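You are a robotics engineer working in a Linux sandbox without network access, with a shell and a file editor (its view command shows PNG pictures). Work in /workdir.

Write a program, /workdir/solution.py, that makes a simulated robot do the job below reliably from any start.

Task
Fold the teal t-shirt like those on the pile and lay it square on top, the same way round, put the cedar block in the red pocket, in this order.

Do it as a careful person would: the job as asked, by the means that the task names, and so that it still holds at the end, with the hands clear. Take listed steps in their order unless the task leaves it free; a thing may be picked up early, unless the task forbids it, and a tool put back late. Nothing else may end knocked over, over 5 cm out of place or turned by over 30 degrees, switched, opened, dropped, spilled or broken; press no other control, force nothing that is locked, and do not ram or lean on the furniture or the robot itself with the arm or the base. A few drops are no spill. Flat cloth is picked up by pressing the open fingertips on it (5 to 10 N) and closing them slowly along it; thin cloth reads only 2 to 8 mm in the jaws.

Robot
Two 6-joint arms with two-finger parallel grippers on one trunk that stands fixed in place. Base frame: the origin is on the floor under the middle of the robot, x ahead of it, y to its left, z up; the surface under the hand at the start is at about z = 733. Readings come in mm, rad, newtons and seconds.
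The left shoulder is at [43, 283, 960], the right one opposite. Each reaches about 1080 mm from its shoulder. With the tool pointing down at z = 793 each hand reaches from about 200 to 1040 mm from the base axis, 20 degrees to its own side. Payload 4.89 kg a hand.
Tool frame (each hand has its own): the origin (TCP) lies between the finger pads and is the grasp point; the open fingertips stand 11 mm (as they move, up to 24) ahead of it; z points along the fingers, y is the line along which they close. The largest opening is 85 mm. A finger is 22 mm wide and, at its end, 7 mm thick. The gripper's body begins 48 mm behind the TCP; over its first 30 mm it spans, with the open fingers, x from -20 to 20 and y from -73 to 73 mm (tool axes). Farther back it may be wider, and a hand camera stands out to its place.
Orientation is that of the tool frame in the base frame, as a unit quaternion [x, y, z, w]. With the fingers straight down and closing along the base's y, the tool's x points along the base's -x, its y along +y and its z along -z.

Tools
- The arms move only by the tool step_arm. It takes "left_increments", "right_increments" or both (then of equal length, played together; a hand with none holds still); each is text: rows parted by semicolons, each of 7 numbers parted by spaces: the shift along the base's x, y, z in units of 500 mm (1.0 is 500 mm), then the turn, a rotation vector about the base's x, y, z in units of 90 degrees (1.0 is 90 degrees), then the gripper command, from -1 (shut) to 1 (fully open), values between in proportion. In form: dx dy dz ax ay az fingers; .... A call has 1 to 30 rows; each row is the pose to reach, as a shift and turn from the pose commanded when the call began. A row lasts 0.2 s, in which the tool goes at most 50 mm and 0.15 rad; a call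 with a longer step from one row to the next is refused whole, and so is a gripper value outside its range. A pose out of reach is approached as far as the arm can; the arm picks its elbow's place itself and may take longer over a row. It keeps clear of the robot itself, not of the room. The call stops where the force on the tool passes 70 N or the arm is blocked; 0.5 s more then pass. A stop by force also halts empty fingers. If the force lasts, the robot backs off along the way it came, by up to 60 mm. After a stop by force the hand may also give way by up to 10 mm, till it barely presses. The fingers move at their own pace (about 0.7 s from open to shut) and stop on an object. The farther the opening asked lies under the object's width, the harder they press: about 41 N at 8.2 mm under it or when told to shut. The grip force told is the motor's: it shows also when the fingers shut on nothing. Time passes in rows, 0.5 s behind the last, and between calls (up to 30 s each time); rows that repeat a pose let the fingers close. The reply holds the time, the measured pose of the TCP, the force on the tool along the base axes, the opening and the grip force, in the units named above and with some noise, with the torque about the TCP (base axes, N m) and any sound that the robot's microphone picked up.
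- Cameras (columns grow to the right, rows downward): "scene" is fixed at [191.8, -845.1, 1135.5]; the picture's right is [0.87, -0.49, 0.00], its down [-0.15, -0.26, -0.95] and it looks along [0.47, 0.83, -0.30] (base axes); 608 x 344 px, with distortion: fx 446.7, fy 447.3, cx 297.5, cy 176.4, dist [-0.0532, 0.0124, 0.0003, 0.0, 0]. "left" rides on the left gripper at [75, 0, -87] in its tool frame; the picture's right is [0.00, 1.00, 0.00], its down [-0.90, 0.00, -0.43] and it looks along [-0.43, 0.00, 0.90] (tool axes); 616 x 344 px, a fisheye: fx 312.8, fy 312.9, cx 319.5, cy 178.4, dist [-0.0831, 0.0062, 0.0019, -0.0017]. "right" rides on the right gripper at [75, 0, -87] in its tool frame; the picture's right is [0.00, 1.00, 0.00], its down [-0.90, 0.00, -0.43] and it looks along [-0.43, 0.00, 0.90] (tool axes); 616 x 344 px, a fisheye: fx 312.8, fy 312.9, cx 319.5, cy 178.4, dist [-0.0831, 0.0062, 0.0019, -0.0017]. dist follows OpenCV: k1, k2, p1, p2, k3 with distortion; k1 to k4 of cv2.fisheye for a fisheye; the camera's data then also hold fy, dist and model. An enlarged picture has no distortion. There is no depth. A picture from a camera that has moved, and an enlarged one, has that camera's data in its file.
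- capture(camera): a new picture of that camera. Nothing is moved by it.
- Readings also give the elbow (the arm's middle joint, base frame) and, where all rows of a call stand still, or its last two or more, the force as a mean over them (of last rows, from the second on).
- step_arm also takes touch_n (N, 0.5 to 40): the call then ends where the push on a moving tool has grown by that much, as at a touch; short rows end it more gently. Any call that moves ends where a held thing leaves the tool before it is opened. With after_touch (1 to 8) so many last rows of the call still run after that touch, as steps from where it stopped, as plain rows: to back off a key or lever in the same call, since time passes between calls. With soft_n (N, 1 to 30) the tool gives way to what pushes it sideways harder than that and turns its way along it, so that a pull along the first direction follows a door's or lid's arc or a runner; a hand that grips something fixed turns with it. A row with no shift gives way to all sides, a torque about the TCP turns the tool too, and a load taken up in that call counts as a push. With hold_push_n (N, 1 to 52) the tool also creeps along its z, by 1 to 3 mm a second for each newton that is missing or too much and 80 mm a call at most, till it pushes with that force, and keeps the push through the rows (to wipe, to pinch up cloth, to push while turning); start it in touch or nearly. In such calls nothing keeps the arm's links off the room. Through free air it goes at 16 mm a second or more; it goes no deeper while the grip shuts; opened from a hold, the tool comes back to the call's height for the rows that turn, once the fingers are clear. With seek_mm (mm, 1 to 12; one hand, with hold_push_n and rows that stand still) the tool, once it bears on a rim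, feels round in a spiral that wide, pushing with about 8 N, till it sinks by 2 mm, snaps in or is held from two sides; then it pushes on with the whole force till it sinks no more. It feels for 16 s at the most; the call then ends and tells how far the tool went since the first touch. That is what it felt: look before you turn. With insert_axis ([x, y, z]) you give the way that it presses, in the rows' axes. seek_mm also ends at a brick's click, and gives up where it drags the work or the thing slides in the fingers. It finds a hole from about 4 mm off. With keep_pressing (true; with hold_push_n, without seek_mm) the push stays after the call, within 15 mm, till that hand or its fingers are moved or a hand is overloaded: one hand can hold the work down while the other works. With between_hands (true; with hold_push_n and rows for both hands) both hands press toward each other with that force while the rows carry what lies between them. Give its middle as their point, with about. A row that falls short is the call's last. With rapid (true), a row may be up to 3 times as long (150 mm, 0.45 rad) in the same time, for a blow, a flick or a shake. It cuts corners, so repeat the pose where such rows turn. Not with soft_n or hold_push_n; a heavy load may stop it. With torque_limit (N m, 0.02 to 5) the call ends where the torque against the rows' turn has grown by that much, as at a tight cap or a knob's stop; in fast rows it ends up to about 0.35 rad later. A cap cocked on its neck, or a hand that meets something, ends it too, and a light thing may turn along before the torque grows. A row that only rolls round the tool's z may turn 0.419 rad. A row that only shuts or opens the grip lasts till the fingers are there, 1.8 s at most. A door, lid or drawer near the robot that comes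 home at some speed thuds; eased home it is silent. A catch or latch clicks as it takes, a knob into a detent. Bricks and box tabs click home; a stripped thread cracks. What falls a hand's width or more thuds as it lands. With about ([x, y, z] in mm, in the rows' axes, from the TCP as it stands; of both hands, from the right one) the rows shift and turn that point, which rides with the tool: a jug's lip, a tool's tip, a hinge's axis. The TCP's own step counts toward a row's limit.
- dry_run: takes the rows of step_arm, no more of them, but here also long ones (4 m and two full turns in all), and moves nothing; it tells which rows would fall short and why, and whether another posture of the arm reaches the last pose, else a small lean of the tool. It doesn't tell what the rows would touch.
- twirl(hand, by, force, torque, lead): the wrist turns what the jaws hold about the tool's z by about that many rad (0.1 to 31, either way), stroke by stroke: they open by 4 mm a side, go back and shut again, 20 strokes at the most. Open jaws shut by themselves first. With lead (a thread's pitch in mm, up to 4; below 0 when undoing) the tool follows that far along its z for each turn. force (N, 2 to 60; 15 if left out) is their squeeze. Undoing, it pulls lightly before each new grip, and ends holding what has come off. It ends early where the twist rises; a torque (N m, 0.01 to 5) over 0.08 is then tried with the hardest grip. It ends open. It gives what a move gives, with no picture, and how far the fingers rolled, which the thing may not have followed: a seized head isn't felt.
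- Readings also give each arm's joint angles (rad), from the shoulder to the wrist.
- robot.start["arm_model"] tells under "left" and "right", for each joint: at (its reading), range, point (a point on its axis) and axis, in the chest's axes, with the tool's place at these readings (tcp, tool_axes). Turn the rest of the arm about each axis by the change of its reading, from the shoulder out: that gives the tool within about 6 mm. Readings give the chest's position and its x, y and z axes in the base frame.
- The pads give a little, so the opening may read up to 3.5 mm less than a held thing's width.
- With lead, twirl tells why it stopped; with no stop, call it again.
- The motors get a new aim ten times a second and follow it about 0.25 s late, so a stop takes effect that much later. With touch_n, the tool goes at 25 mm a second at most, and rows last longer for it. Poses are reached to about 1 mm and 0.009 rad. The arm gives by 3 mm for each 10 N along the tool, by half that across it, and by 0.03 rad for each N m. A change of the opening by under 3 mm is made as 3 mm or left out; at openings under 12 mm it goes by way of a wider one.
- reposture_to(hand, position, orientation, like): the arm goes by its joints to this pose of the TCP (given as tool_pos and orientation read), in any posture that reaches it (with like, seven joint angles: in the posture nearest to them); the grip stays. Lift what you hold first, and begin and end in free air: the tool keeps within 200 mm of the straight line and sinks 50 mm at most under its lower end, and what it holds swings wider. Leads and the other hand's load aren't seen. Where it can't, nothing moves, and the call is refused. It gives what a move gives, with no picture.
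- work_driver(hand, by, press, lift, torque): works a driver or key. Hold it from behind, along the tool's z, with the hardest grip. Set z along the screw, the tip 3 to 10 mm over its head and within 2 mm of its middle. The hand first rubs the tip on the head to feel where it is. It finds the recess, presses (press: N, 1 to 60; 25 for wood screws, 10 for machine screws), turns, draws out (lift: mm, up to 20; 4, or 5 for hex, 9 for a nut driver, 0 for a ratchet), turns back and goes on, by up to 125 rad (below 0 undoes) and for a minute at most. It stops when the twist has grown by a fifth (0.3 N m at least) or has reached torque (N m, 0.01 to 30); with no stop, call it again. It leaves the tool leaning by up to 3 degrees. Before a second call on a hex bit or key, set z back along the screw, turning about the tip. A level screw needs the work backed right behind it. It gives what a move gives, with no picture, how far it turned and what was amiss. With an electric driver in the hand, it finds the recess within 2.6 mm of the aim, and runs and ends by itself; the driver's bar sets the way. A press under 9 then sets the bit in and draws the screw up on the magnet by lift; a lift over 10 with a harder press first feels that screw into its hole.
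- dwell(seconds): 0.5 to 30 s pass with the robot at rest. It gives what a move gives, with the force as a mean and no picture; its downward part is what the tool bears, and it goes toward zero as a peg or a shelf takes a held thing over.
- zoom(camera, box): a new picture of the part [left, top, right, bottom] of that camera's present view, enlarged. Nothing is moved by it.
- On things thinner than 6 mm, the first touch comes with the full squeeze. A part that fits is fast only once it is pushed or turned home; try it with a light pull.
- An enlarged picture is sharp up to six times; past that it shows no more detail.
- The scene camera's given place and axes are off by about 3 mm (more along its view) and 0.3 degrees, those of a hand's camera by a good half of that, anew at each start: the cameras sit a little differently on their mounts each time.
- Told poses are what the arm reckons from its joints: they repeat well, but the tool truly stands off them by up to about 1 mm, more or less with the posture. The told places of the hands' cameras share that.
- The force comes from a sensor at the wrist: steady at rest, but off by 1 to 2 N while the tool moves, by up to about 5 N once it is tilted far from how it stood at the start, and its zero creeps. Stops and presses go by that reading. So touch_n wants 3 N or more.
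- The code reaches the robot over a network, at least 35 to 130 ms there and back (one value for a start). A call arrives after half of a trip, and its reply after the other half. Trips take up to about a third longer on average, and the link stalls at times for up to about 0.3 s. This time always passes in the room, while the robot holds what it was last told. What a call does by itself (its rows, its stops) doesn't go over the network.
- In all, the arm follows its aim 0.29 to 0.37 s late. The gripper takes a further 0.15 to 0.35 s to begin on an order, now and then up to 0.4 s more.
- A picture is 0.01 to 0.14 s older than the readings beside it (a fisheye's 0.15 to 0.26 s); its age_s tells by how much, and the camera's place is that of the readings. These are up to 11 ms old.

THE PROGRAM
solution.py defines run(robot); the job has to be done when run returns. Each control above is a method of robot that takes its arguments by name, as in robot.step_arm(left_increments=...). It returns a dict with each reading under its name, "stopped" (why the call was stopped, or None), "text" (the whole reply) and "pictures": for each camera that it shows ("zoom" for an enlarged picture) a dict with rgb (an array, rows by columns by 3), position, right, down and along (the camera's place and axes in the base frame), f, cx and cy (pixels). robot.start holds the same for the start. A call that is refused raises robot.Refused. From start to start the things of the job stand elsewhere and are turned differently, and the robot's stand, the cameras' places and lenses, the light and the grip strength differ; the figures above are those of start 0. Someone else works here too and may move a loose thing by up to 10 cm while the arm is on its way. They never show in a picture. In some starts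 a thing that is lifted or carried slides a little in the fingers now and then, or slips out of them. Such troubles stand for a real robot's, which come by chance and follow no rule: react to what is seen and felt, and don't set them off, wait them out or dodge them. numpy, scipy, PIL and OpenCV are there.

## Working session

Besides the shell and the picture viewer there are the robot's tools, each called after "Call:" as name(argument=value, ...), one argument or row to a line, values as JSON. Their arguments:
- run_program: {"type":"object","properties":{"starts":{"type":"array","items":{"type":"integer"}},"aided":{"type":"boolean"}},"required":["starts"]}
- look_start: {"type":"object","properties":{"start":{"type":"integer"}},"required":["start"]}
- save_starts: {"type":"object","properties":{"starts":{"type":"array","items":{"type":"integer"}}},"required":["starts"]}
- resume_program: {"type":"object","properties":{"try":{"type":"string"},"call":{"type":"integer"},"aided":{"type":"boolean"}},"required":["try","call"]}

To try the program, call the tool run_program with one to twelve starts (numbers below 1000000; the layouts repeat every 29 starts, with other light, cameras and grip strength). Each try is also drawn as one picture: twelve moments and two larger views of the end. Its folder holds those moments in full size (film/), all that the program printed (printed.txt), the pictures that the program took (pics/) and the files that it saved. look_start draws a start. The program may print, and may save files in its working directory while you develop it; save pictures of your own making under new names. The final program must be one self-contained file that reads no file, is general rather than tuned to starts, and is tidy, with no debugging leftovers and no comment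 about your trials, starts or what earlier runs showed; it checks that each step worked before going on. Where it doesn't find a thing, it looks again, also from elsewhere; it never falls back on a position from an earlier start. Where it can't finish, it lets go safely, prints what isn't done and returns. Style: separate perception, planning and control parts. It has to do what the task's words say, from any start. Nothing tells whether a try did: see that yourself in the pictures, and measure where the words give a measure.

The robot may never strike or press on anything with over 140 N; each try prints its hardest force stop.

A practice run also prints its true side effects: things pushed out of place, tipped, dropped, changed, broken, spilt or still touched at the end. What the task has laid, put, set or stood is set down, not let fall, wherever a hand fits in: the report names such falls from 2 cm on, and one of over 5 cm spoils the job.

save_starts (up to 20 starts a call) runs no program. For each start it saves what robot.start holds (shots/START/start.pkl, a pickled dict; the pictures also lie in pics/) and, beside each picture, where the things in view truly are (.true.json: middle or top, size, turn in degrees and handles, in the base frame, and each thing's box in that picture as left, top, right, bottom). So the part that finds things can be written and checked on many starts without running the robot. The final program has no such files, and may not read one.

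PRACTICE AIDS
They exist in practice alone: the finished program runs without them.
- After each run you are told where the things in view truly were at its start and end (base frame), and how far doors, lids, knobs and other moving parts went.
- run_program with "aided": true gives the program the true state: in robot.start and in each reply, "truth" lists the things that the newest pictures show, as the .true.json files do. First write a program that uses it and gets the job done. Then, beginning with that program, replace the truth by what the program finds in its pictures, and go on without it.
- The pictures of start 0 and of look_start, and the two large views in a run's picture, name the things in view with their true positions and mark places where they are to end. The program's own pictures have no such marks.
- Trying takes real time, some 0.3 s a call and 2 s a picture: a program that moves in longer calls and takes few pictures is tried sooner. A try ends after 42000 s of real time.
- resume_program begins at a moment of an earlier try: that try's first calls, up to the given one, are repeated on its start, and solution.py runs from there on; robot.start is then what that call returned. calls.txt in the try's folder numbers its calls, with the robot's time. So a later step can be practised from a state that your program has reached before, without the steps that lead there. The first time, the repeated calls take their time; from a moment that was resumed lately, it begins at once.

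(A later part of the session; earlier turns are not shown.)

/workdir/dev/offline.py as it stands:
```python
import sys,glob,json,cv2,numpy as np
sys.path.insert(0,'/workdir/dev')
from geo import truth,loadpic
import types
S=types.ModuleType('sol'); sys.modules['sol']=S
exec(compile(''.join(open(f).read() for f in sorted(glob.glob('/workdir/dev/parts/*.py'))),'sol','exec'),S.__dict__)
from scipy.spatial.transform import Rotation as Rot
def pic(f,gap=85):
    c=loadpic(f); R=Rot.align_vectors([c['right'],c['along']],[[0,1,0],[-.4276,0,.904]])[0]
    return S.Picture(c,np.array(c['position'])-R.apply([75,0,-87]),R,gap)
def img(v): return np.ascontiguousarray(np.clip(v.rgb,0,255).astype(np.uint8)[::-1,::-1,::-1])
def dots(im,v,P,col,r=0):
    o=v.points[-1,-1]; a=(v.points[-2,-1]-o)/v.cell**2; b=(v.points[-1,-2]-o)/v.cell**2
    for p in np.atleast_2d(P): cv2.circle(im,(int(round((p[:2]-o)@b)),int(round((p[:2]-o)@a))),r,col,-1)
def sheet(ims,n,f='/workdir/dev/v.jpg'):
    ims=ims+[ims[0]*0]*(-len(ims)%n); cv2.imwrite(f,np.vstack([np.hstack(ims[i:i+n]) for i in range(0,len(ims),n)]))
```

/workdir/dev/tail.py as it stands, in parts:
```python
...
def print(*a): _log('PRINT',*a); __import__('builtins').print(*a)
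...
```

View /workdir/dev/v.jpg

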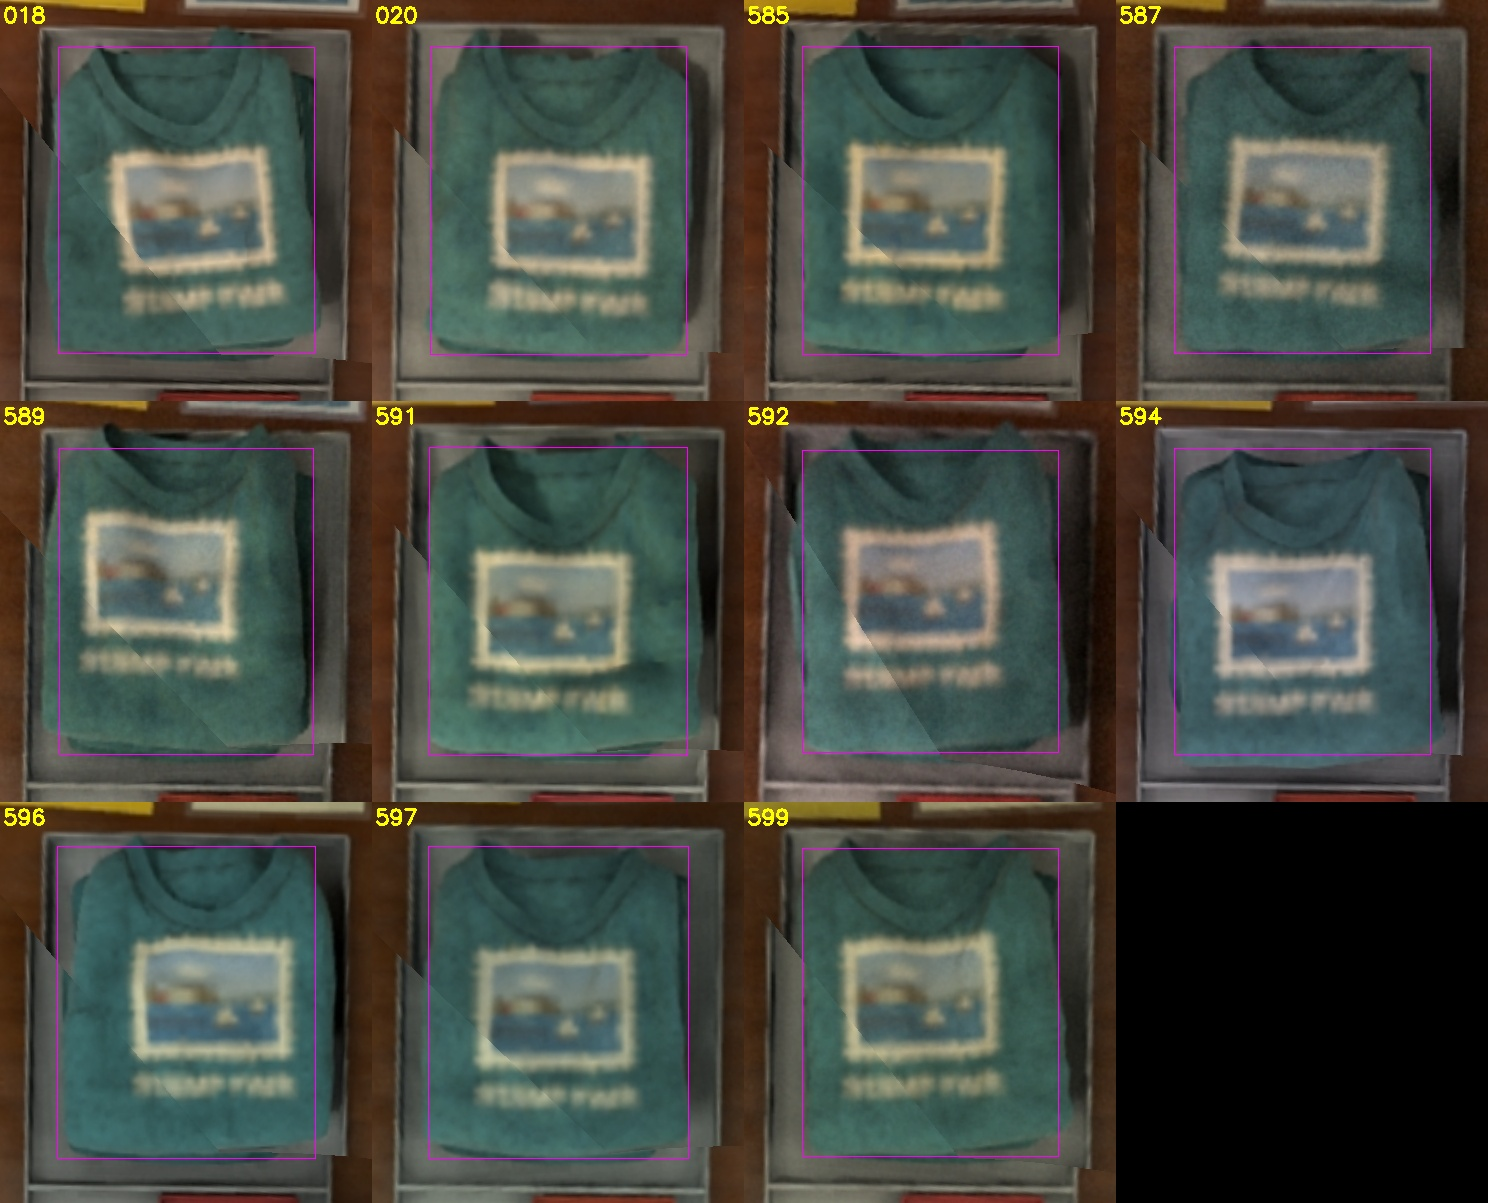

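Call:
run_program(
  starts=[595,2079,2111,2017,2042,2172,2072,2130,2164,2182,2005,2076],
)

```text
start 595: the program ran to its end; ended at 309 s after 156 calls; force stops 0; side effects: none; picture: runs/040_start595/film.png
truly, at the start (base frame, mm): teal t-shirt middle [810.0, -28.0, 730.0], its own corners (two of the hem, then the upper outer ends) [[606.0, 173.0, 730.0], [555.0, -156.0, 730.0], [884.0, -295.0, 731.0], [962.0, 204.0, 731.0]], the middle of its top edge [1010.0, -59.0, 730.0], 100% lying open; cedar block middle [824.0, -349.0, 742.0], turned 174.0 degrees; red pocket top [626.0, 380.0, 733.0], turned -98.0 degrees; folded teal t-shirt middle [802.0, 390.0, 762.0]; keeping tray middle [764.0, 400.0, 736.0], turned -98.0 degrees; folded teal t-shirt middle [797.0, 397.0, 742.0]; sleeved postcard middle [1002.0, 315.0, 729.0], turned -96.0 degrees; shallow basket middle [629.0, -414.0, 753.0], turned -97.0 degrees
truly, at the end (base frame, mm): teal t-shirt middle [786.0, 400.0, 774.0], its own corners (two of the hem, then the upper outer ends) [[906.0, 436.0, 770.0], [905.0, 342.0, 773.0], [809.0, 462.0, 778.0], [785.0, 389.0, 767.0]], the middle of its top edge [895.0, 386.0, 775.0], 26% lying open; cedar block middle [625.0, 378.0, 750.0], turned 172.0 degrees; red pocket top [626.0, 380.0, 733.0], turned -98.0 degrees; shallow basket middle [629.0, -414.0, 753.0], turned -97.0 degrees; keeping tray middle [764.0, 400.0, 736.0], turned -98.0 degrees; folded teal t-shirt middle [802.0, 390.0, 755.0]; folded teal t-shirt middle [797.0, 397.0, 740.0]; numbering press knob middle [850.0, -472.0, 803.0], turned to -0.0 degrees (shut 0.0, open 18.0); numbering press middle [854.0, -473.0, 771.0], turned -97.0 degrees
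truly, parts that move: desk right top drawer slides from 0 (shut) to 360 (open) mm: 0 at the start, 0 to 0 on the way, 0 at the end; postal scale tare key slides from 0 (shut) to 3 (open) mm: -0 at the start, -0 to -0 on the way, -0 at the end; numbering press knob turns from 0 (shut) to 18 (open) degrees: -0 at the start, -0 to -0 on the way, -0 at the end; desk right second drawer slides from 0 (shut) to 360 (open) mm: 31.9 at the start, 31.9 to 31.9 on the way, 31.9 at the end; library seal press lever turns from 0 (shut) to 26 (open) degrees: -0 at the start, -0 to -0 on the way, -0 at the end; postage printer print key slides from 0 (shut) to 3 (open) mm: -0 at the start, -0 to -0 on the way, -0 at the end; sleeve heat sealer bar turns from 0 (shut) to 24 (open) degrees: -0 at the start, -0 to -0 on the way, -0 at the end; library seal press seal die slides from 0 (shut) to 16 (open) mm: -0 at the start, -0 to -0 on the way, -0 at the end

start 2079: the program ran to its end; ended at 309 s after 156 calls; force stops 1, the hardest at 71 N; side effects: none; picture: runs/040_start2079/film.png
truly, at the start (base frame, mm): teal t-shirt middle [663.0, 73.0, 724.0], its own corners (two of the hem, then the upper outer ends) [[889.0, -94.0, 723.0], [886.0, 236.0, 723.0], [537.0, 315.0, 723.0], [669.0, -42.0, 741.0]], the middle of its top edge [459.0, 60.0, 723.0], 96% lying open; cedar block middle [717.0, -253.0, 735.0], turned -154.0 degrees; red pocket top [441.0, 450.0, 726.0], turned -90.0 degrees; folded teal t-shirt middle [614.0, 484.0, 755.0]; folded teal t-shirt middle [608.0, 490.0, 735.0]; keeping tray middle [575.0, 489.0, 729.0], turned -90.0 degrees; sleeved postcard middle [823.0, 426.0, 722.0], turned 91.0 degrees; shallow basket middle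 [534.0, -339.0, 746.0], turned -90.0 degrees; lot ticket middle [824.0, 596.0, 722.0], turned -92.0 degrees; numbering press knob middle [760.0, -373.0, 796.0], turned to -0.0 degrees (shut 0.0, open 18.0); library seal press lever middle [749.0, 777.0, 854.0], turned to -0.0 degrees (shut 0.0, open 26.0)
truly, at the end (base frame, mm): teal t-shirt middle [599.0, 489.0, 767.0], its own corners (two of the hem, then the upper outer ends) [[716.0, 537.0, 766.0], [707.0, 473.0, 765.0], [626.0, 553.0, 772.0], [605.0, 463.0, 763.0]], the middle of its top edge [711.0, 491.0, 766.0], 25% lying open; cedar block middle [441.0, 450.0, 743.0], turned 0.0 degrees; red pocket top [441.0, 450.0, 726.0], turned -90.0 degrees; shallow basket middle [534.0, -339.0, 746.0], turned -90.0 degrees; folded teal t-shirt middle [613.0, 484.0, 749.0]; keeping tray middle [575.0, 489.0, 729.0], turned -90.0 degrees; folded teal t-shirt middle [608.0, 490.0, 733.0]; numbering press knob middle [760.0, -373.0, 796.0], turned to -0.0 degrees (shut 0.0, open 18.0); numbering press middle [764.0, -373.0, 764.0], turned -90.0 degrees; sleeved postcard middle [823.0, 426.0, 722.0], turned 91.0 degrees
truly, parts that move: numbering press knob turns from 0 (shut) to 18 (open) degrees: -0 at the start, -0 to -0 on the way, -0 at the end; library seal press lever turns from 0 (shut) to 26 (open) degrees: -0 at the start, -0 to -0 on the way, -0 at the end; postage printer print key slides from 0 (shut) to 3 (open) mm: -0 at the start, -0 to -0 on the way, -0 at the end; postal scale tare key slides from 0 (shut) to 3 (open) mm: -0 at the start, -0 to -0 on the way, -0 at the end; desk right top drawer slides from 0 (shut) to 360 (open) mm: 0 at the start, 0 to 0 on the way, 0 at the end; desk right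 second drawer slides from 0 (shut) to 360 (open) mm: 0 at the start, 0 to 0 on the way, 0 at the end; sleeve heat sealer bar turns from 0 (shut) to 24 (open) degrees: -0 at the start, -0 to -0 on the way, -0 at the end; library seal press seal die slides from 0 (shut) to 16 (open) mm: -0 at the start, -0 to -0 on the way, -0 at the end

start 2111: the program ran to its end; ended at 308 s after 156 calls; force stops 0; side effects: none; picture: runs/040_start2111/film.png
truly, at the start (base frame, mm): teal t-shirt middle [680.0, -74.0, 735.0], its own corners (two of the hem, then the upper outer ends) [[909.0, -243.0, 734.0], [914.0, 90.0, 735.0], [569.0, 180.0, 735.0], [561.0, -324.0, 735.0]], the middle of its top edge [477.0, -71.0, 734.0], 100% lying open; cedar block middle [712.0, -398.0, 746.0], turned 170.0 degrees; red pocket top [515.0, 333.0, 737.0], turned -97.0 degrees; numbering press knob middle [733.0, -519.0, 807.0], turned to -0.0 degrees (shut 0.0, open 18.0); folded teal t-shirt middle [691.0, 348.0, 766.0]; folded teal t-shirt middle [686.0, 354.0, 746.0]; keeping tray middle [653.0, 357.0, 740.0], turned -97.0 degrees; numbering press middle [737.0, -520.0, 775.0], turned -97.0 degrees; sleeved postcard middle [884.0, 268.0, 733.0], turned -96.0 degrees; shallow basket middle [507.0, -475.0, 757.0], turned -95.0 degrees; postage printer print key middle [1022.0, -343.0, 863.0], slid to -0.0 (shut 0.0, open 3.0); lot ticket middle [905.0, 437.0, 733.0], turned -99.0 degrees; postal scale tare key middle [946.0, -181.0, 754.0], slid to -0.0 (shut 0.0, open 3.0); postage printer middle [1035.0, -344.0, 795.0], turned -97.0 degrees; library seal press lever middle [850.0, 625.0, 865.0], turned to -0.0 degrees (shut 0.0, open 26.0); desk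 right top drawer middle [560.0, -331.0, 579.0], slid to 0.0 (shut 0.0, open 360.0)
truly, at the end (base frame, mm): teal t-shirt middle [673.0, 354.0, 778.0], its own corners (two of the hem, then the upper outer ends) [[783.0, 397.0, 770.0], [792.0, 296.0, 776.0], [696.0, 415.0, 786.0], [649.0, 334.0, 773.0]], the middle of its top edge [777.0, 339.0, 783.0], 27% lying open; cedar block middle [514.0, 332.0, 754.0], turned 173.0 degrees; red pocket top [515.0, 333.0, 737.0], turned -97.0 degrees; shallow basket middle [507.0, -475.0, 757.0], turned -95.0 degrees; keeping tray middle [653.0, 357.0, 740.0], turned -97.0 degrees; folded teal t-shirt middle [691.0, 348.0, 760.0]; folded teal t-shirt middle [686.0, 354.0, 744.0]; numbering press knob middle [733.0, -519.0, 807.0], turned to -0.0 degrees (shut 0.0, open 18.0); numbering press middle [737.0, -520.0, 775.0], turned -97.0 degrees; library seal press lever middle [850.0, 625.0, 865.0], turned to -0.0 degrees (shut 0.0, open 26.0); desk right top drawer middle [560.0, -331.0, 579.0], slid to 0.0 (shut 0.0, open 360.0)
truly, parts that move: numbering press knob turns from 0 (shut) to 18 (open) degrees: -0 at the start, -0 to -0 on the way, -0 at the end; postage printer print key slides from 0 (shut) to 3 (open) mm: -0 at the start, -0 to -0 on the way, -0 at the end; postal scale tare key slides from 0 (shut) to 3 (open) mm: -0 at the start, -0 to -0 on the way, -0 at the end; library seal press lever turns from 0 (shut) to 26 (open) degrees: -0 at the start, -0 to -0 on the way, -0 at the end; desk right top drawer slides from 0 (shut) to 360 (open) mm: 0 at the start, 0 to 0 on the way, 0 at the end; desk right second drawer slides from 0 (shut) to 360 (open) mm: 38 at the start, 38 to 38 on the way, 38 at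 the end; sleeve heat sealer bar turns from 0 (shut) to 24 (open) degrees: -0 at the start, -0 to -0 on the way, -0 at the end; library seal press seal die slides from 0 (shut) to 16 (open) mm: -0 at the start, -0 to -0 on the way, -0 at the end

start 2017: the program ran to its end; ended at 334 s after 168 calls; force stops 0; side effects: none; picture: runs/040_start2017/film.png
truly, at the start (base frame, mm): teal t-shirt middle [853.0, 19.0, 727.0], its own corners (two of the hem, then the upper outer ends) [[1078.0, -159.0, 726.0], [1086.0, 174.0, 726.0], [740.0, 264.0, 726.0], [767.0, -61.0, 746.0]], the middle of its top edge [651.0, 14.0, 726.0], 98% lying open; cedar block middle [928.0, -311.0, 738.0], turned 175.0 degrees; red pocket top [647.0, 391.0, 729.0], turned -89.0 degrees; keeping tray middle [780.0, 433.0, 732.0], turned -89.0 degrees; folded teal t-shirt middle [819.0, 430.0, 758.0]; folded teal t-shirt middle [813.0, 435.0, 738.0]
truly, at the end (base frame, mm): teal t-shirt middle [801.0, 440.0, 768.0], its own corners (two of the hem, then the upper outer ends) [[905.0, 495.0, 763.0], [928.0, 408.0, 765.0], [818.0, 500.0, 772.0], [791.0, 423.0, 763.0]], the middle of its top edge [912.0, 447.0, 768.0], 28% lying open; cedar block middle [647.0, 390.0, 746.0], turned 180.0 degrees; red pocket top [647.0, 391.0, 729.0], turned -89.0 degrees; shallow basket middle [724.0, -392.0, 749.0], turned -91.0 degrees; keeping tray middle [780.0, 433.0, 732.0], turned -89.0 degrees; folded teal t-shirt middle [819.0, 430.0, 750.0]; folded teal t-shirt middle [813.0, 435.0, 735.0]
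truly, parts that move: desk right top drawer slides from 0 (shut) to 360 (open) mm: 59.6 at the start, 59.6 to 59.6 on the way, 59.6 at the end; postal scale tare key slides from 0 (shut) to 3 (open) mm: -0 at the start, -0 to -0 on the way, -0 at the end; numbering press knob turns from 0 (shut) to 18 (open) degrees: -0 at the start, -0 to -0 on the way, -0 at the end; library seal press lever turns from 0 (shut) to 26 (open) degrees: -0 at the start, -0 to -0 on the way, -0 at the end; library seal press seal die slides from 0 (shut) to 16 (open) mm: -0 at the start, -0 to -0 on the way, -0 at the end; postage printer print key slides from 0 (shut) to 3 (open) mm: -0 at the start, -0 to -0 on the way, -0 at the end; sleeve heat sealer bar turns from 0 (shut) to 24 (open) degrees: -0 at the start, -0 to -0 on the way, -0 at the end; desk right second drawer slides from 0 (shut) to 360 (open) mm: 0 at the start, 0 to 0 on the way, 0 at the end

start 2042: the program ran to its end; ended at 301 s after 154 calls; force stops 0; side effects: none; picture: runs/040_start2042/film.png
truly, at the start (base frame, mm): teal t-shirt middle [701.0, 125.0, 724.0], its own corners (two of the hem, then the upper outer ends) [[471.0, 292.0, 722.0], [469.0, -40.0, 723.0], [819.0, -82.0, 724.0], [819.0, 375.0, 723.0]], the middle of its top edge [901.0, 121.0, 722.0], 100% lying open; cedar block middle [815.0, -176.0, 735.0], turned -174.0 degrees; red pocket top [448.0, 424.0, 726.0], turned -81.0 degrees; folded teal t-shirt middle [613.0, 485.0, 754.0]; folded teal t-shirt middle [606.0, 490.0, 734.0]; keeping tray middle [574.0, 484.0, 729.0], turned -81.0 degrees; sleeved postcard middle [813.0, 503.0, 721.0], turned -83.0 degrees; shallow basket middle [607.0, -276.0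, 746.0], turned -83.0 degrees; lot ticket middle [795.0, 672.0, 721.0], turned -86.0 degrees
truly, at the end (base frame, mm): teal t-shirt middle [600.0, 488.0, 764.0], its own corners (two of the hem, then the upper outer ends) [[707.0, 536.0, 762.0], [701.0, 462.0, 763.0], [598.0, 525.0, 763.0], [641.0, 434.0, 768.0]], the middle of its top edge [716.0, 505.0, 764.0], 26% lying open; cedar block middle [447.0, 419.0, 743.0], turned -171.0 degrees; red pocket top [448.0, 424.0, 726.0], turned -81.0 degrees; folded teal t-shirt middle [613.0, 486.0, 747.0]; keeping tray middle [574.0, 484.0, 729.0], turned -81.0 degrees; shallow basket middle [607.0, -276.0, 746.0], turned -83.0 degrees; folded teal t-shirt middle [606.0, 490.0, 732.0]; numbering press knob middle [840.0, -299.0, 796.0], turned to -0.0 degrees (shut 0.0, open 18.0); sleeved postcard middle [813.0, 503.0, 721.0], turned -83.0 degrees; numbering press middle [843.0, -298.0, 764.0], turned -84.0 degrees
truly, parts that move: numbering press knob turns from 0 (shut) to 18 (open) degrees: -0 at the start, -0 to -0 on the way, -0 at the end; postage printer print key slides from 0 (shut) to 3 (open) mm: -0 at the start, -0 to -0 on the way, -0 at the end; desk right top drawer slides from 0 (shut) to 360 (open) mm: 37.2 at the start, 37.2 to 37.2 on the way, 37.2 at the end; postal scale tare key slides from 0 (shut) to 3 (open) mm: -0 at the start, -0 to -0 on the way, -0 at the end; library seal press lever turns from 0 (shut) to 26 (open) degrees: -0 at the start, -0 to -0 on the way, -0 at the end; sleeve heat sealer bar turns from 0 (shut) to 24 (open) degrees: -0 at the start, -0 to -0 on the way, -0 at the end; library seal press seal die slides from 0 (shut) to 16 (open) mm: -0 at the start, -0 to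 -0 on the way, -0 at the end

start 2172: the program ran to its end; ended at 310 s after 155 calls; force stops 0; side effects: none; picture: runs/040_start2172/film.png
truly, at the start (base frame, mm): teal t-shirt middle [660.0, -15.0, 724.0], its own corners (two of the hem, then the upper outer ends) [[780.0, -72.0, 731.0], [911.0, 122.0, 723.0], [576.0, 247.0, 724.0], [520.0, -255.0, 724.0]], the middle of its top edge [461.0, 5.0, 723.0], 100% lying open; cedar block middle [691.0, -338.0, 735.0], turned 180.0 degrees; red pocket top [480.0, 370.0, 726.0], turned -97.0 degrees; numbering press knob middle [740.0, -460.0, 796.0], turned to -0.0 degrees (shut 0.0, open 18.0); folded teal t-shirt middle [656.0, 385.0, 755.0]; folded teal t-shirt middle [650.0, 392.0, 735.0]; numbering press middle [744.0, -460.0, 764.0], turned -94.0 degrees; keeping tray middle [618.0, 394.0, 729.0], turned -97.0 degrees; shallow basket middle [516.0, -427.0, 746.0], turned -93.0 degrees; sleeved postcard middle [847.0, 335.0, 722.0], turned -93.0 degrees; postage printer print key middle [1019.0, -268.0, 851.0], slid to -0.0 (shut 0.0, open 3.0); lot ticket middle [858.0, 504.0, 722.0], turned 84.0 degrees; desk right top drawer middle [557.0, -282.0, 568.0], slid to 0.0 (shut 0.0, open 360.0); library seal press lever middle [793.0, 689.0, 854.0], turned to -0.0 degrees (shut 0.0, open 26.0); postal scale tare key middle [934.0, -110.0, 743.0], slid to -0.0 (shut 0.0, open 3.0); postage printer middle [1032.0, -268.0, 783.0], turned -94.0 degrees
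truly, at the end (base frame, mm): teal t-shirt middle [639.0, 394.0, 765.0], its own corners (two of the hem, then the upper outer ends) [[749.0, 440.0, 760.0], [763.0, 346.0, 763.0], [667.0, 448.0, 771.0], [633.0, 345.0, 764.0]], the middle of its top edge [744.0, 376.0, 771.0], 28% lying open; cedar block middle [479.0, 370.0, 743.0], turned 174.0 degrees; red pocket top [480.0, 370.0, 726.0], turned -97.0 degrees; shallow basket middle [516.0, -427.0, 746.0], turned -93.0 degrees; folded teal t-shirt middle [656.0, 385.0, 747.0]; keeping tray middle [618.0, 394.0, 729.0], turned -97.0 degrees; folded teal t-shirt middle [650.0, 392.0, 732.0]; numbering press knob middle [740.0, -460.0, 796.0], turned to -0.0 degrees (shut 0.0, open 18.0); numbering press middle [744.0, -460.0, 764.0], turned -94.0 degrees; sleeved postcard middle [847.0, 335.0, 722.0], turned -93.0 degrees; desk right top drawer middle [557.0, -282.0, 568.0], slid to 0.0 (shut 0.0, open 360.0)
truly, parts that move: numbering press knob turns from 0 (shut) to 18 (open) degrees: -0 at the start, -0 to -0 on the way, -0 at the end; postage printer print key slides from 0 (shut) to 3 (open) mm: -0 at the start, -0 to -0 on the way, -0 at the end; desk right top drawer slides from 0 (shut) to 360 (open) mm: 0 at the start, 0 to 0 on the way, 0 at the end; library seal press lever turns from 0 (shut) to 26 (open) degrees: -0 at the start, -0 to -0 on the way, -0 at the end; postal scale tare key slides from 0 (shut) to 3 (open) mm: -0 at the start, -0 to -0 on the way, -0 at the end; desk right second drawer slides from 0 (shut) to 360 (open) mm: 0 at the start, 0 to 0 on the way, 0 at the end; sleeve heat sealer bar turns from 0 (shut) to 24 (open) degrees: -0 at the start, -0 to -0 on the way, -0 at the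 end

start 2072: the program ran to its end; ended at 295 s after 154 calls; force stops 0; side effects: none; picture: runs/040_start2072/film.png
truly, at the start (base frame, mm): teal t-shirt middle [716.0, 37.0, 734.0], its own corners (two of the hem, then the upper outer ends) [[477.0, 188.0, 733.0], [556.0, -43.0, 746.0], [832.0, -209.0, 732.0], [818.0, 292.0, 734.0]], the middle of its top edge [917.0, 44.0, 733.0], 100% lying open; cedar block middle [753.0, -289.0, 745.0], turned 177.0 degrees; red pocket top [492.0, 384.0, 736.0], turned -87.0 degrees; folded teal t-shirt middle [662.0, 430.0, 765.0]; folded teal t-shirt middle [656.0, 435.0, 745.0]; keeping tray middle [623.0, 432.0, 739.0], turned -87.0 degrees; shallow basket middle [586.0, -375.0, 756.0], turned -90.0 degrees; sleeved postcard middle [865.0, 400.0, 732.0], turned -88.0 degrees; numbering press knob middle [817.0, -401.0, 806.0], turned to -0.0 degrees (shut 0.0, open 18.0)
truly, at the end (base frame, mm): teal t-shirt middle [643.0, 435.0, 776.0], its own corners (two of the hem, then the upper outer ends) [[755.0, 484.0, 774.0], [761.0, 399.0, 774.0], [647.0, 484.0, 775.0], [673.0, 378.0, 780.0]], the middle of its top edge [752.0, 448.0, 778.0], 26% lying open; cedar block middle [492.0, 384.0, 753.0], turned -176.0 degrees; red pocket top [492.0, 384.0, 736.0], turned -87.0 degrees; shallow basket middle [586.0, -375.0, 756.0], turned -90.0 degrees; keeping tray middle [623.0, 432.0, 739.0], turned -87.0 degrees; folded teal t-shirt middle [662.0, 429.0, 759.0]; folded teal t-shirt middle [656.0, 435.0, 743.0]; numbering press knob middle [817.0, -401.0, 806.0], turned to -0.0 degrees (shut 0.0, open 18.0); numbering press middle [821.0, -401.0, 774.0], turned -89.0 degrees; sleeved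 postcard middle [865.0, 400.0, 732.0], turned -88.0 degrees
truly, parts that move: numbering press knob turns from 0 (shut) to 18 (open) degrees: -0 at the start, -0 to -0 on the way, -0 at the end; postage printer print key slides from 0 (shut) to 3 (open) mm: -0 at the start, -0 to -0 on the way, -0 at the end; postal scale tare key slides from 0 (shut) to 3 (open) mm: -0 at the start, -0 to -0 on the way, -0 at the end; desk right top drawer slides from 0 (shut) to 360 (open) mm: 0 at the start, 0 to 0 on the way, 0 at the end; desk right second drawer slides from 0 (shut) to 360 (open) mm: 0 at the start, 0 to 0 on the way, 0 at the end; library seal press lever turns from 0 (shut) to 26 (open) degrees: -0 at the start, -0 to -0 on the way, -0 at the end; sleeve heat sealer bar turns from 0 (shut) to 24 (open) degrees: -0 at the start, -0 to -0 on the way, -0 at the end; library seal press seal die slides from 0 (shut) to 16 (open) mm: -0 at the start, -0 to -0 on the way, -0 at the end

start 2130: the program ran to its end; ended at 297 s after 154 calls; force stops 0; side effects: none; picture: runs/040_start2130/film.png
truly, at the start (base frame, mm): teal t-shirt middle [716.0, 37.0, 734.0], its own corners (two of the hem, then the upper outer ends) [[477.0, 188.0, 733.0], [556.0, -43.0, 746.0], [832.0, -209.0, 732.0], [818.0, 292.0, 734.0]], the middle of its top edge [917.0, 44.0, 733.0], 100% lying open; cedar block middle [753.0, -289.0, 745.0], turned 177.0 degrees; red pocket top [492.0, 384.0, 736.0], turned -87.0 degrees; folded teal t-shirt middle [662.0, 430.0, 765.0]; folded teal t-shirt middle [656.0, 435.0, 745.0]; keeping tray middle [623.0, 432.0, 739.0], turned -87.0 degrees; shallow basket middle [586.0, -375.0, 756.0], turned -90.0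 degrees; sleeved postcard middle [865.0, 400.0, 732.0], turned -88.0 degrees; numbering press knob middle [817.0, -401.0, 806.0], turned to -0.0 degrees (shut 0.0, open 18.0); lot ticket middle [863.0, 570.0, 732.0], turned -91.0 degrees; library seal press lever middle [784.0, 749.0, 864.0], turned to -0.0 degrees (shut 0.0, open 26.0); numbering press middle [821.0, -401.0, 774.0], turned -89.0 degrees; library seal press seal die middle [811.0, 749.0, 790.0], slid to -0.0 (shut 0.0, open 16.0); desk right top drawer middle [621.0, -237.0, 578.0], slid to 0.0 (shut 0.0, open 360.0)
truly, at the end (base frame, mm): teal t-shirt middle [647.0, 433.0, 775.0], its own corners (two of the hem, then the upper outer ends) [[764.0, 489.0, 779.0], [764.0, 398.0, 766.0], [633.0, 480.0, 772.0], [673.0, 378.0, 780.0]], the middle of its top edge [754.0, 452.0, 776.0], 26% lying open; cedar block middle [492.0, 385.0, 753.0], turned -177.0 degrees; red pocket top [492.0, 384.0, 736.0], turned -87.0 degrees; shallow basket middle [586.0, -375.0, 756.0], turned -90.0 degrees; keeping tray middle [623.0, 432.0, 739.0], turned -87.0 degrees; folded teal t-shirt middle [662.0, 430.0, 757.0]; folded teal t-shirt middle [656.0, 435.0, 742.0]; numbering press knob middle [817.0, -401.0, 806.0], turned to -0.0 degrees (shut 0.0, open 18.0); numbering press middle [821.0, -401.0, 774.0], turned -89.0 degrees; sleeved postcard middle [865.0, 400.0, 732.0], turned -88.0 degrees
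truly, parts that move: numbering press knob turns from 0 (shut) to 18 (open) degrees: -0 at the start, -0 to -0 on the way, -0 at the end; library seal press lever turns from 0 (shut) to 26 (open) degrees: -0 at the start, -0 to -0 on the way, -0 at the end; library seal press seal die slides from 0 (shut) to 16 (open) mm: -0 at the start, -0 to -0 on the way, -0 at the end; desk right top drawer slides from 0 (shut) to 360 (open) mm: 0 at the start, 0 to 0 on the way, 0 at the end; postal scale tare key slides from 0 (shut) to 3 (open) mm: -0 at the start, -0 to -0 on the way, -0 at the end; postage printer print key slides from 0 (shut) to 3 (open) mm: -0 at the start, -0 to -0 on the way, -0 at the end; sleeve heat sealer bar turns from 0 (shut) to 24 (open) degrees: -0 at the start, -0 to -0 on the way, -0 at the end

start 2164: the program ran to its end; ended at 335 s after 168 calls; force stops 0; side effects: none; picture: runs/040_start2164/film.png
truly, at the start (base frame, mm): teal t-shirt middle [842.0, 108.0, 742.0], its own corners (two of the hem, then the upper outer ends) [[1076.0, -56.0, 741.0], [1072.0, 277.0, 742.0], [724.0, 359.0, 743.0], [731.0, -146.0, 743.0]], the middle of its top edge [640.0, 105.0, 741.0], 100% lying open; cedar block middle [898.0, -214.0, 753.0], turned 166.0 degrees; red pocket top [634.0, 479.0, 744.0], turned -88.0 degrees; shallow basket middle [724.0, -298.0, 764.0], turned -90.0 degrees; numbering press knob middle [951.0, -328.0, 815.0], turned to -0.0 degrees (shut 0.0, open 18.0); keeping tray middle [766.0, 523.0, 747.0], turned -88.0 degrees
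truly, at the end (base frame, mm): teal t-shirt middle [789.0, 523.0, 784.0], its own corners (two of the hem, then the upper outer ends) [[900.0, 570.0, 782.0], [912.0, 494.0, 782.0], [813.0, 590.0, 792.0], [787.0, 478.0, 782.0]], the middle of its top edge [898.0, 521.0, 788.0], 25% lying open; cedar block middle [633.0, 478.0, 761.0], turned -178.0 degrees; red pocket top [634.0, 479.0, 744.0], turned -88.0 degrees; shallow basket middle [724.0, -298.0, 764.0], turned -90.0 degrees; keeping tray middle [766.0, 523.0, 747.0], turned -88.0 degrees; folded teal t-shirt middle [805.0, 520.0, 766.0]; folded teal t-shirt middle [799.0, 526.0, 751.0]
truly, parts that move: numbering press knob turns from 0 (shut) to 18 (open) degrees: -0 at the start, -0 to -0 on the way, -0 at the end; desk right top drawer slides from 0 (shut) to 360 (open) mm: 61.8 at the start, 61.8 to 61.8 on the way, 61.8 at the end; postal scale tare key slides from 0 (shut) to 3 (open) mm: -0 at the start, -0 to -0 on the way, -0 at the end; desk right second drawer slides from 0 (shut) to 360 (open) mm: 0 at the start, 0 to 0 on the way, 0 at the end; library seal press lever turns from 0 (shut) to 26 (open) degrees: -0 at the start, -0 to -0 on the way, -0 at the end; library seal press seal die slides from 0 (shut) to 16 (open) mm: -0 at the start, -0 to -0 on the way, -0 at the end; postage printer print key slides from 0 (shut) to 3 (open) mm: -0 at the start, -0 to -0 on the way, -0 at the end; sleeve heat sealer bar turns from 0 (shut) to 24 (open) degrees: -0 at the start, -0 to -0 on the way, -0 at the end

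start 2182: the program ran to its end; ended at 322 s after 167 calls; force stops 0; side effects: none; picture: runs/040_start2182/film.png
truly, at the start (base frame, mm): teal t-shirt middle [844.0, -64.0, 738.0], its own corners (two of the hem, then the upper outer ends) [[1069.0, -240.0, 737.0], [1083.0, 93.0, 738.0], [740.0, 193.0, 738.0], [719.0, -311.0, 738.0]], the middle of its top edge [642.0, -56.0, 737.0], 100% lying open; cedar block middle [889.0, -389.0, 749.0], turned -177.0 degrees; red pocket top [661.0, 294.0, 740.0], turned -92.0 degrees; shallow basket middle [698.0, -460.0, 760.0], turned -94.0 degrees; keeping tray middle [796.0, 329.0, 743.0], turned -92.0 degrees
truly, at the end (base frame, mm): teal t-shirt middle [814.0, 325.0, 780.0], its own corners (two of the hem, then the upper outer ends) [[935.0, 364.0, 776.0], [912.0, 277.0, 773.0], [810.0, 371.0, 777.0], [837.0, 266.0, 786.0]], the middle of its top edge [923.0, 321.0, 785.0], 26% lying open; cedar block middle [661.0, 292.0, 757.0], turned 178.0 degrees; red pocket top [661.0, 294.0, 740.0], turned -92.0 degrees; shallow basket middle [698.0, -460.0, 760.0], turned -94.0 degrees; keeping tray middle [796.0, 329.0, 743.0], turned -92.0 degrees; folded teal t-shirt middle [834.0, 323.0, 762.0]; folded teal t-shirt middle [829.0, 329.0, 747.0]
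truly, parts that move: postal scale tare key slides from 0 (shut) to 3 (open) mm: -0 at the start, -0 to -0 on the way, -0 at the end; numbering press knob turns from 0 (shut) to 18 (open) degrees: -0 at the start, -0 to -0 on the way, -0 at the end; library seal press lever turns from 0 (shut) to 26 (open) degrees: -0 at the start, -0 to -0 on the way, -0 at the end; postage printer print key slides from 0 (shut) to 3 (open) mm: -0 at the start, -0 to -0 on the way, -0 at the end; desk right top drawer slides from 0 (shut) to 360 (open) mm: 0 at the start, 0 to 0 on the way, 0 at the end; desk right second drawer slides from 0 (shut) to 360 (open) mm: 0 at the start, 0 to 0 on the way, 0 at the end; sleeve heat sealer bar turns from 0 (shut) to 24 (open) degrees: -0 at the start, -0 to -0 on the way, -0 at the end; library seal press seal die slides from 0 (shut) to 16 (open) mm: -0 at the start, -0 to -0 on the way, -0 at the end

start 2005: the program ran to its end; ended at 302 s after 155 calls; force stops 0; side effects: none; picture: runs/040_start2005/film.png
truly, at the start (base frame, mm): teal t-shirt middle [784.0, 34.0, 723.0], its own corners (two of the hem, then the upper outer ends) [[552.0, 199.0, 722.0], [555.0, -135.0, 723.0], [908.0, -207.0, 723.0], [902.0, 279.0, 722.0]], the middle of its top edge [972.0, 46.0, 722.0], 100% lying open; cedar block middle [860.0, -291.0, 735.0], turned 176.0 degrees; red pocket top [580.0, 411.0, 726.0], turned -96.0 degrees; folded teal t-shirt middle [756.0, 429.0, 754.0]; folded teal t-shirt middle [750.0, 435.0, 734.0]; keeping tray middle [717.0, 437.0, 729.0], turned -96.0 degrees; shallow basket middle [622.0, -364.0, 746.0], turned -94.0 degrees; sleeved postcard middle [957.0, 383.0, 721.0], turned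 -93.0 degrees
truly, at the end (base frame, mm): teal t-shirt middle [751.0, 438.0, 764.0], its own corners (two of the hem, then the upper outer ends) [[870.0, 471.0, 761.0], [861.0, 379.0, 759.0], [778.0, 495.0, 768.0], [756.0, 391.0, 762.0]], the middle of its top edge [860.0, 420.0, 763.0], 26% lying open; cedar block middle [580.0, 411.0, 743.0], turned 173.0 degrees; red pocket top [580.0, 411.0, 726.0], turned -96.0 degrees; shallow basket middle [622.0, -364.0, 746.0], turned -94.0 degrees; keeping tray middle [717.0, 437.0, 729.0], turned -96.0 degrees; folded teal t-shirt middle [756.0, 429.0, 746.0]; folded teal t-shirt middle [750.0, 435.0, 732.0]; numbering press knob middle [846.0, -412.0, 796.0], turned to -0.0 degrees (shut 0.0, open 18.0); numbering press middle [850.0, -412.0, 764.0], turned -94.0 degrees
truly, parts that move: numbering press knob turns from 0 (shut) to 18 (open) degrees: -0 at the start, -0 to -0 on the way, -0 at the end; desk right top drawer slides from 0 (shut) to 360 (open) mm: 26.9 at the start, 26.9 to 26.9 on the way, 26.9 at the end; postal scale tare key slides from 0 (shut) to 3 (open) mm: -0 at the start, -0 to -0 on the way, -0 at the end; library seal press lever turns from 0 (shut) to 26 (open) degrees: -0 at the start, -0 to -0 on the way, -0 at the end; postage printer print key slides from 0 (shut) to 3 (open) mm: -0 at the start, -0 to -0 on the way, -0 at the end; desk right second drawer slides from 0 (shut) to 360 (open) mm: 66.9 at the start, 66.9 to 66.9 on the way, 66.9 at the end; sleeve heat sealer bar turns from 0 (shut) to 24 (open) degrees: -0 at the start, -0 to -0 on the way, -0 at the end; library seal press seal die slides from 0 (shut) to 16 (open) mm: -0 at the start, -0 to -0 on the way, -0 at the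 end

start 2076: the program ran to its end; ended at 299 s after 157 calls; force stops 0; side effects: none; picture: runs/040_start2076/film.png
truly, at the start (base frame, mm): teal t-shirt middle [728.0, 82.0, 742.0], its own corners (two of the hem, then the upper outer ends) [[541.0, 299.0, 741.0], [463.0, -25.0, 742.0], [780.0, -190.0, 743.0], [898.0, 301.0, 743.0]], the middle of its top edge [925.0, 35.0, 741.0], 100% lying open; cedar block middle [805.0, -242.0, 754.0], turned 174.0 degrees; red pocket top [522.0, 486.0, 745.0], turned -94.0 degrees; folded teal t-shirt middle [697.0, 508.0, 773.0]; folded teal t-shirt middle [691.0, 514.0, 753.0]; keeping tray middle [658.0, 516.0, 748.0], turned -94.0 degrees; sleeved postcard middle [898.0, 437.0, 740.0], turned -92.0 degrees; shallow basket middle [564.0, -334.0, 765.0], turned -93.0 degrees; numbering press knob middle [795.0, -358.0, 815.0], turned to -0.0 degrees (shut 0.0, open 18.0); lot ticket middle [908.0, 607.0, 740.0], turned -95.0 degrees; library seal press lever middle [842.0, 791.0, 872.0], turned to -0.0 degrees (shut 0.0, open 26.0)
truly, at the end (base frame, mm): teal t-shirt middle [689.0, 518.0, 784.0], its own corners (two of the hem, then the upper outer ends) [[807.0, 565.0, 776.0], [806.0, 457.0, 778.0], [704.0, 582.0, 788.0], [694.0, 484.0, 780.0]], the middle of its top edge [794.0, 516.0, 785.0], 26% lying open; cedar block middle [521.0, 487.0, 762.0], turned 176.0 degrees; red pocket top [522.0, 486.0, 745.0], turned -94.0 degrees; shallow basket middle [564.0, -334.0, 765.0], turned -93.0 degrees; keeping tray middle [658.0, 516.0, 748.0], turned -94.0 degrees; folded teal t-shirt middle [697.0, 508.0, 766.0]; numbering press knob middle [795.0, -358.0, 815.0], turned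 to -0.0 degrees (shut 0.0, open 18.0); folded teal t-shirt middle [691.0, 514.0, 751.0]; numbering press middle [799.0, -358.0, 783.0], turned -93.0 degrees
truly, parts that move: numbering press knob turns from 0 (shut) to 18 (open) degrees: -0 at the start, -0 to -0 on the way, -0 at the end; library seal press lever turns from 0 (shut) to 26 (open) degrees: -0 at the start, -0 to -0 on the way, -0 at the end; postage printer print key slides from 0 (shut) to 3 (open) mm: -0 at the start, -0 to -0 on the way, -0 at the end; postal scale tare key slides from 0 (shut) to 3 (open) mm: -0 at the start, -0 to -0 on the way, -0 at the end; desk right top drawer slides from 0 (shut) to 360 (open) mm: 0 at the start, 0 to 0 on the way, 0 at the end; desk right second drawer slides from 0 (shut) to 360 (open) mm: 0 at the start, 0 to 0 on the way, 0 at the end; library seal press seal die slides from 0 (shut) to 16 (open) mm: -0 at the start, -0 to -0 on the way, -0 at the end; sleeve heat sealer bar turns from 0 (shut) to 24 (open) degrees: -0 at the start, -0 to -0 on the way, -0 at the end
```

```bash
cd /workdir; cp solution.py dev/solution_040.py; rm -rf dev/parts_040; cp -r dev/parts dev/parts_040; grep -H . runs/040_*/printed.txt; cd dev; python3 t12.py 040 | grep -v '^   '; cd ..; python3 - <<'E'
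def load(d):
    L=[l.split() for l in open(d+'/calls.txt')]; L=[l for l in L if l[0].isdigit()]
    t=[0]+[float(l[1]) for l in L]
    return ' '.join('%s:%s%.1f'%(l[0],l[3][0] if l[3]!='step_arm' else '',b-a) for l,a,b in zip(L,t,t[1:]) if l[3]!='capture')
print(load('runs/040_start2079')); print(); print(load('runs/029_start319020'))
E
ls runs/040_start2079/film
```

```text
005 size +7 +1 turn -0.9 off [3. 2.] past pile [12.  4.  4.  2.] past own [5. 3. 3. 3.] dz 14.0
017 size -5 +12 turn 4.5 off [-2.  5.] past pile [10. 15.  5.  6.] past own [10.  4.  4.  5.] dz 16.0
042 size +6 +3 turn -1.3 off [4. 3.] past pile [14. 10.  5.  0.] past own [8. 4. 5. 2.] dz 12.0
072 size -3 +6 turn 1.5 off [-4.  4.] past pile [ 6. 11.  5.  2.] past own [10.  3.  3.  2.] dz 16.0
076 size +1 +4 turn 0.3 off [-1.  4.] past pile [ 7. 11.  4.  0.] past own [8. 4. 3. 3.] dz 16.0
079 size +0 -7 turn -0.8 off [-1. -2.] past pile [ 7. -2.  4.  1.] past own [8. 3. 2. 3.] dz 16.0
111 size -4 +8 turn -0.1 off [-3. -1.] past pile [2. 8. 4. 8.] past own [7. 5. 3. 3.] dz 16.0
130 size -2 +7 turn 1.3 off [-1.  4.] past pile [ 8. 11.  4.  3.] past own [9. 3. 5. 2.] dz 14.0
164 size -1 +1 turn -1.7 off [-3. -4.] past pile [10.  2.  5.  8.] past own [11.  3.  3.  2.] dz 14.0
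172 size -4 +10 turn -0.2 off [-3.  1.] past pile [ 7. 12.  3.  6.] past own [12.  6.  3.  2.] dz 14.0
182 size -6 +4 turn 0.4 off [-5. -1.] past pile [-1.  3.  4.  6.] past own [7. 2. 2. 3.] dz 14.0
595 size -2 +4 turn 0.5 off [-3.  2.] past pile [8. 8. 5. 2.] past own [12.  4.  2.  1.] dz 18.0
[-6.5         0.16666667 -1.08333333 -2.        ] [7.653975   9.2721207  3.75185139 0.91287093]
1:1.8 2:d1.1 5:2.3 6:d1.1 9:3.2 10:3.3 11:1.4 12:2.9 13:2.2 14:d1.1 16:1.6 17:d1.1 19:2.5 20:d1.2 23:2.0 24:d1.1 27:3.4 28:d1.2 31:1.5 32:1.6 33:1.7 34:1.0 35:5.8 36:1.4 37:6.3 38:6.2 39:1.6 40:1.8 41:3.6 42:d1.1 45:3.5 46:d1.1 49:1.4 50:1.7 51:1.6 52:1.0 53:1.8 54:1.4 55:3.8 56:1.4 57:2.1 58:3.6 59:d1.1 62:3.3 63:d1.2 66:1.5 67:1.9 68:1.9 69:1.0 70:5.8 71:1.4 72:5.6 73:1.4 74:1.9 75:1.5 76:2.2 77:d1.1 80:2.3 81:2.6 82:d1.2 84:1.6 85:d1.1 87:3.1 88:d1.1 90:1.4 91:2.7 92:5.1 93:1.4 94:6.8 95:2.0 96:5.4 97:1.7 98:2.0 99:4.0 100:6.8 101:6.8 102:6.8 103:6.8 104:6.8 105:6.8 106:6.8 107:6.4 108:2.0 109:d1.2 111:1.6 112:d1.1 114:1.7 115:1.8 116:d1.2 118:1.6 119:d1.1 121:2.6 122:d1.1 124:3.0 125:1.2 126:d1.1 128:4.1 129:1.2 130:6.8 131:3.1 132:2.0 133:1.4 134:1.8 135:3.6 136:2.2 137:d1.1 139:2.8 140:d1.2 142:2.7 143:1.2 144:d1.1 146:4.2 147:1.9 148:4.6 149:1.8 150:1.4 151:1.9 152:1.0 153:1.9 154:d1.1 156:1.7

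1:1.8 2:d1.0 5:2.2 6:d1.0 9:3.1 10:3.3 11:1.3 12:2.8 13:2.1 14:d1.1 16:1.5 17:d1.1 19:2.4 20:d1.1 23:2.2 24:d1.1 27:3.4 28:d1.1 31:1.4 32:1.6 33:1.6 34:1.0 35:5.7 36:1.4 37:6.1 38:6.4 39:1.5 40:1.8 41:3.6 42:d1.1 45:3.7 46:d1.1 49:1.4 50:1.6 51:1.6 52:0.9 53:2.3 54:1.4 55:3.8 56:1.5 57:1.8 58:3.7 59:d1.1 62:3.3 63:d1.1 66:1.4 67:1.9 68:1.8 69:0.9 70:1.6 71:1.3 72:5.6 73:1.3 74:1.9 75:1.3 76:2.9 77:d1.1 80:2.5 81:2.5 82:d1.1 84:2.5 85:d1.1 87:2.9 88:d1.1 90:1.4 91:2.7 92:5.8 93:1.4 94:6.7 95:2.1 96:5.3 97:1.6 98:2.0 99:3.9 100:6.7 101:6.8 102:6.7 103:6.8 104:6.7 105:6.8 106:6.7 107:6.4 108:1.9 109:d1.1 111:1.6 112:d1.1 114:1.7 115:1.9 116:d1.1 118:1.6 119:d1.1 121:2.5 122:d1.1 124:3.0 125:1.1 126:d1.1 128:4.2 129:1.8 130:6.7 131:3.0 132:2.0 133:1.4 134:1.7 135:3.6 136:2.1 137:d1.1 139:2.7 140:d1.1 142:2.6 143:1.1 144:d1.1 146:4.1 147:1.8 148:4.6 149:1.8 150:1.3 151:1.7 152:1.0 153:1.1 154:d1.1 156:1.6
00_0s.png
01_20s.png
02_41s.png
03_68s.png
04_88s.png
05_106s.png
06_127s.png
07_150s.png
08_181s.png
09_234s.png
10_277s.png
11_309s.png
```

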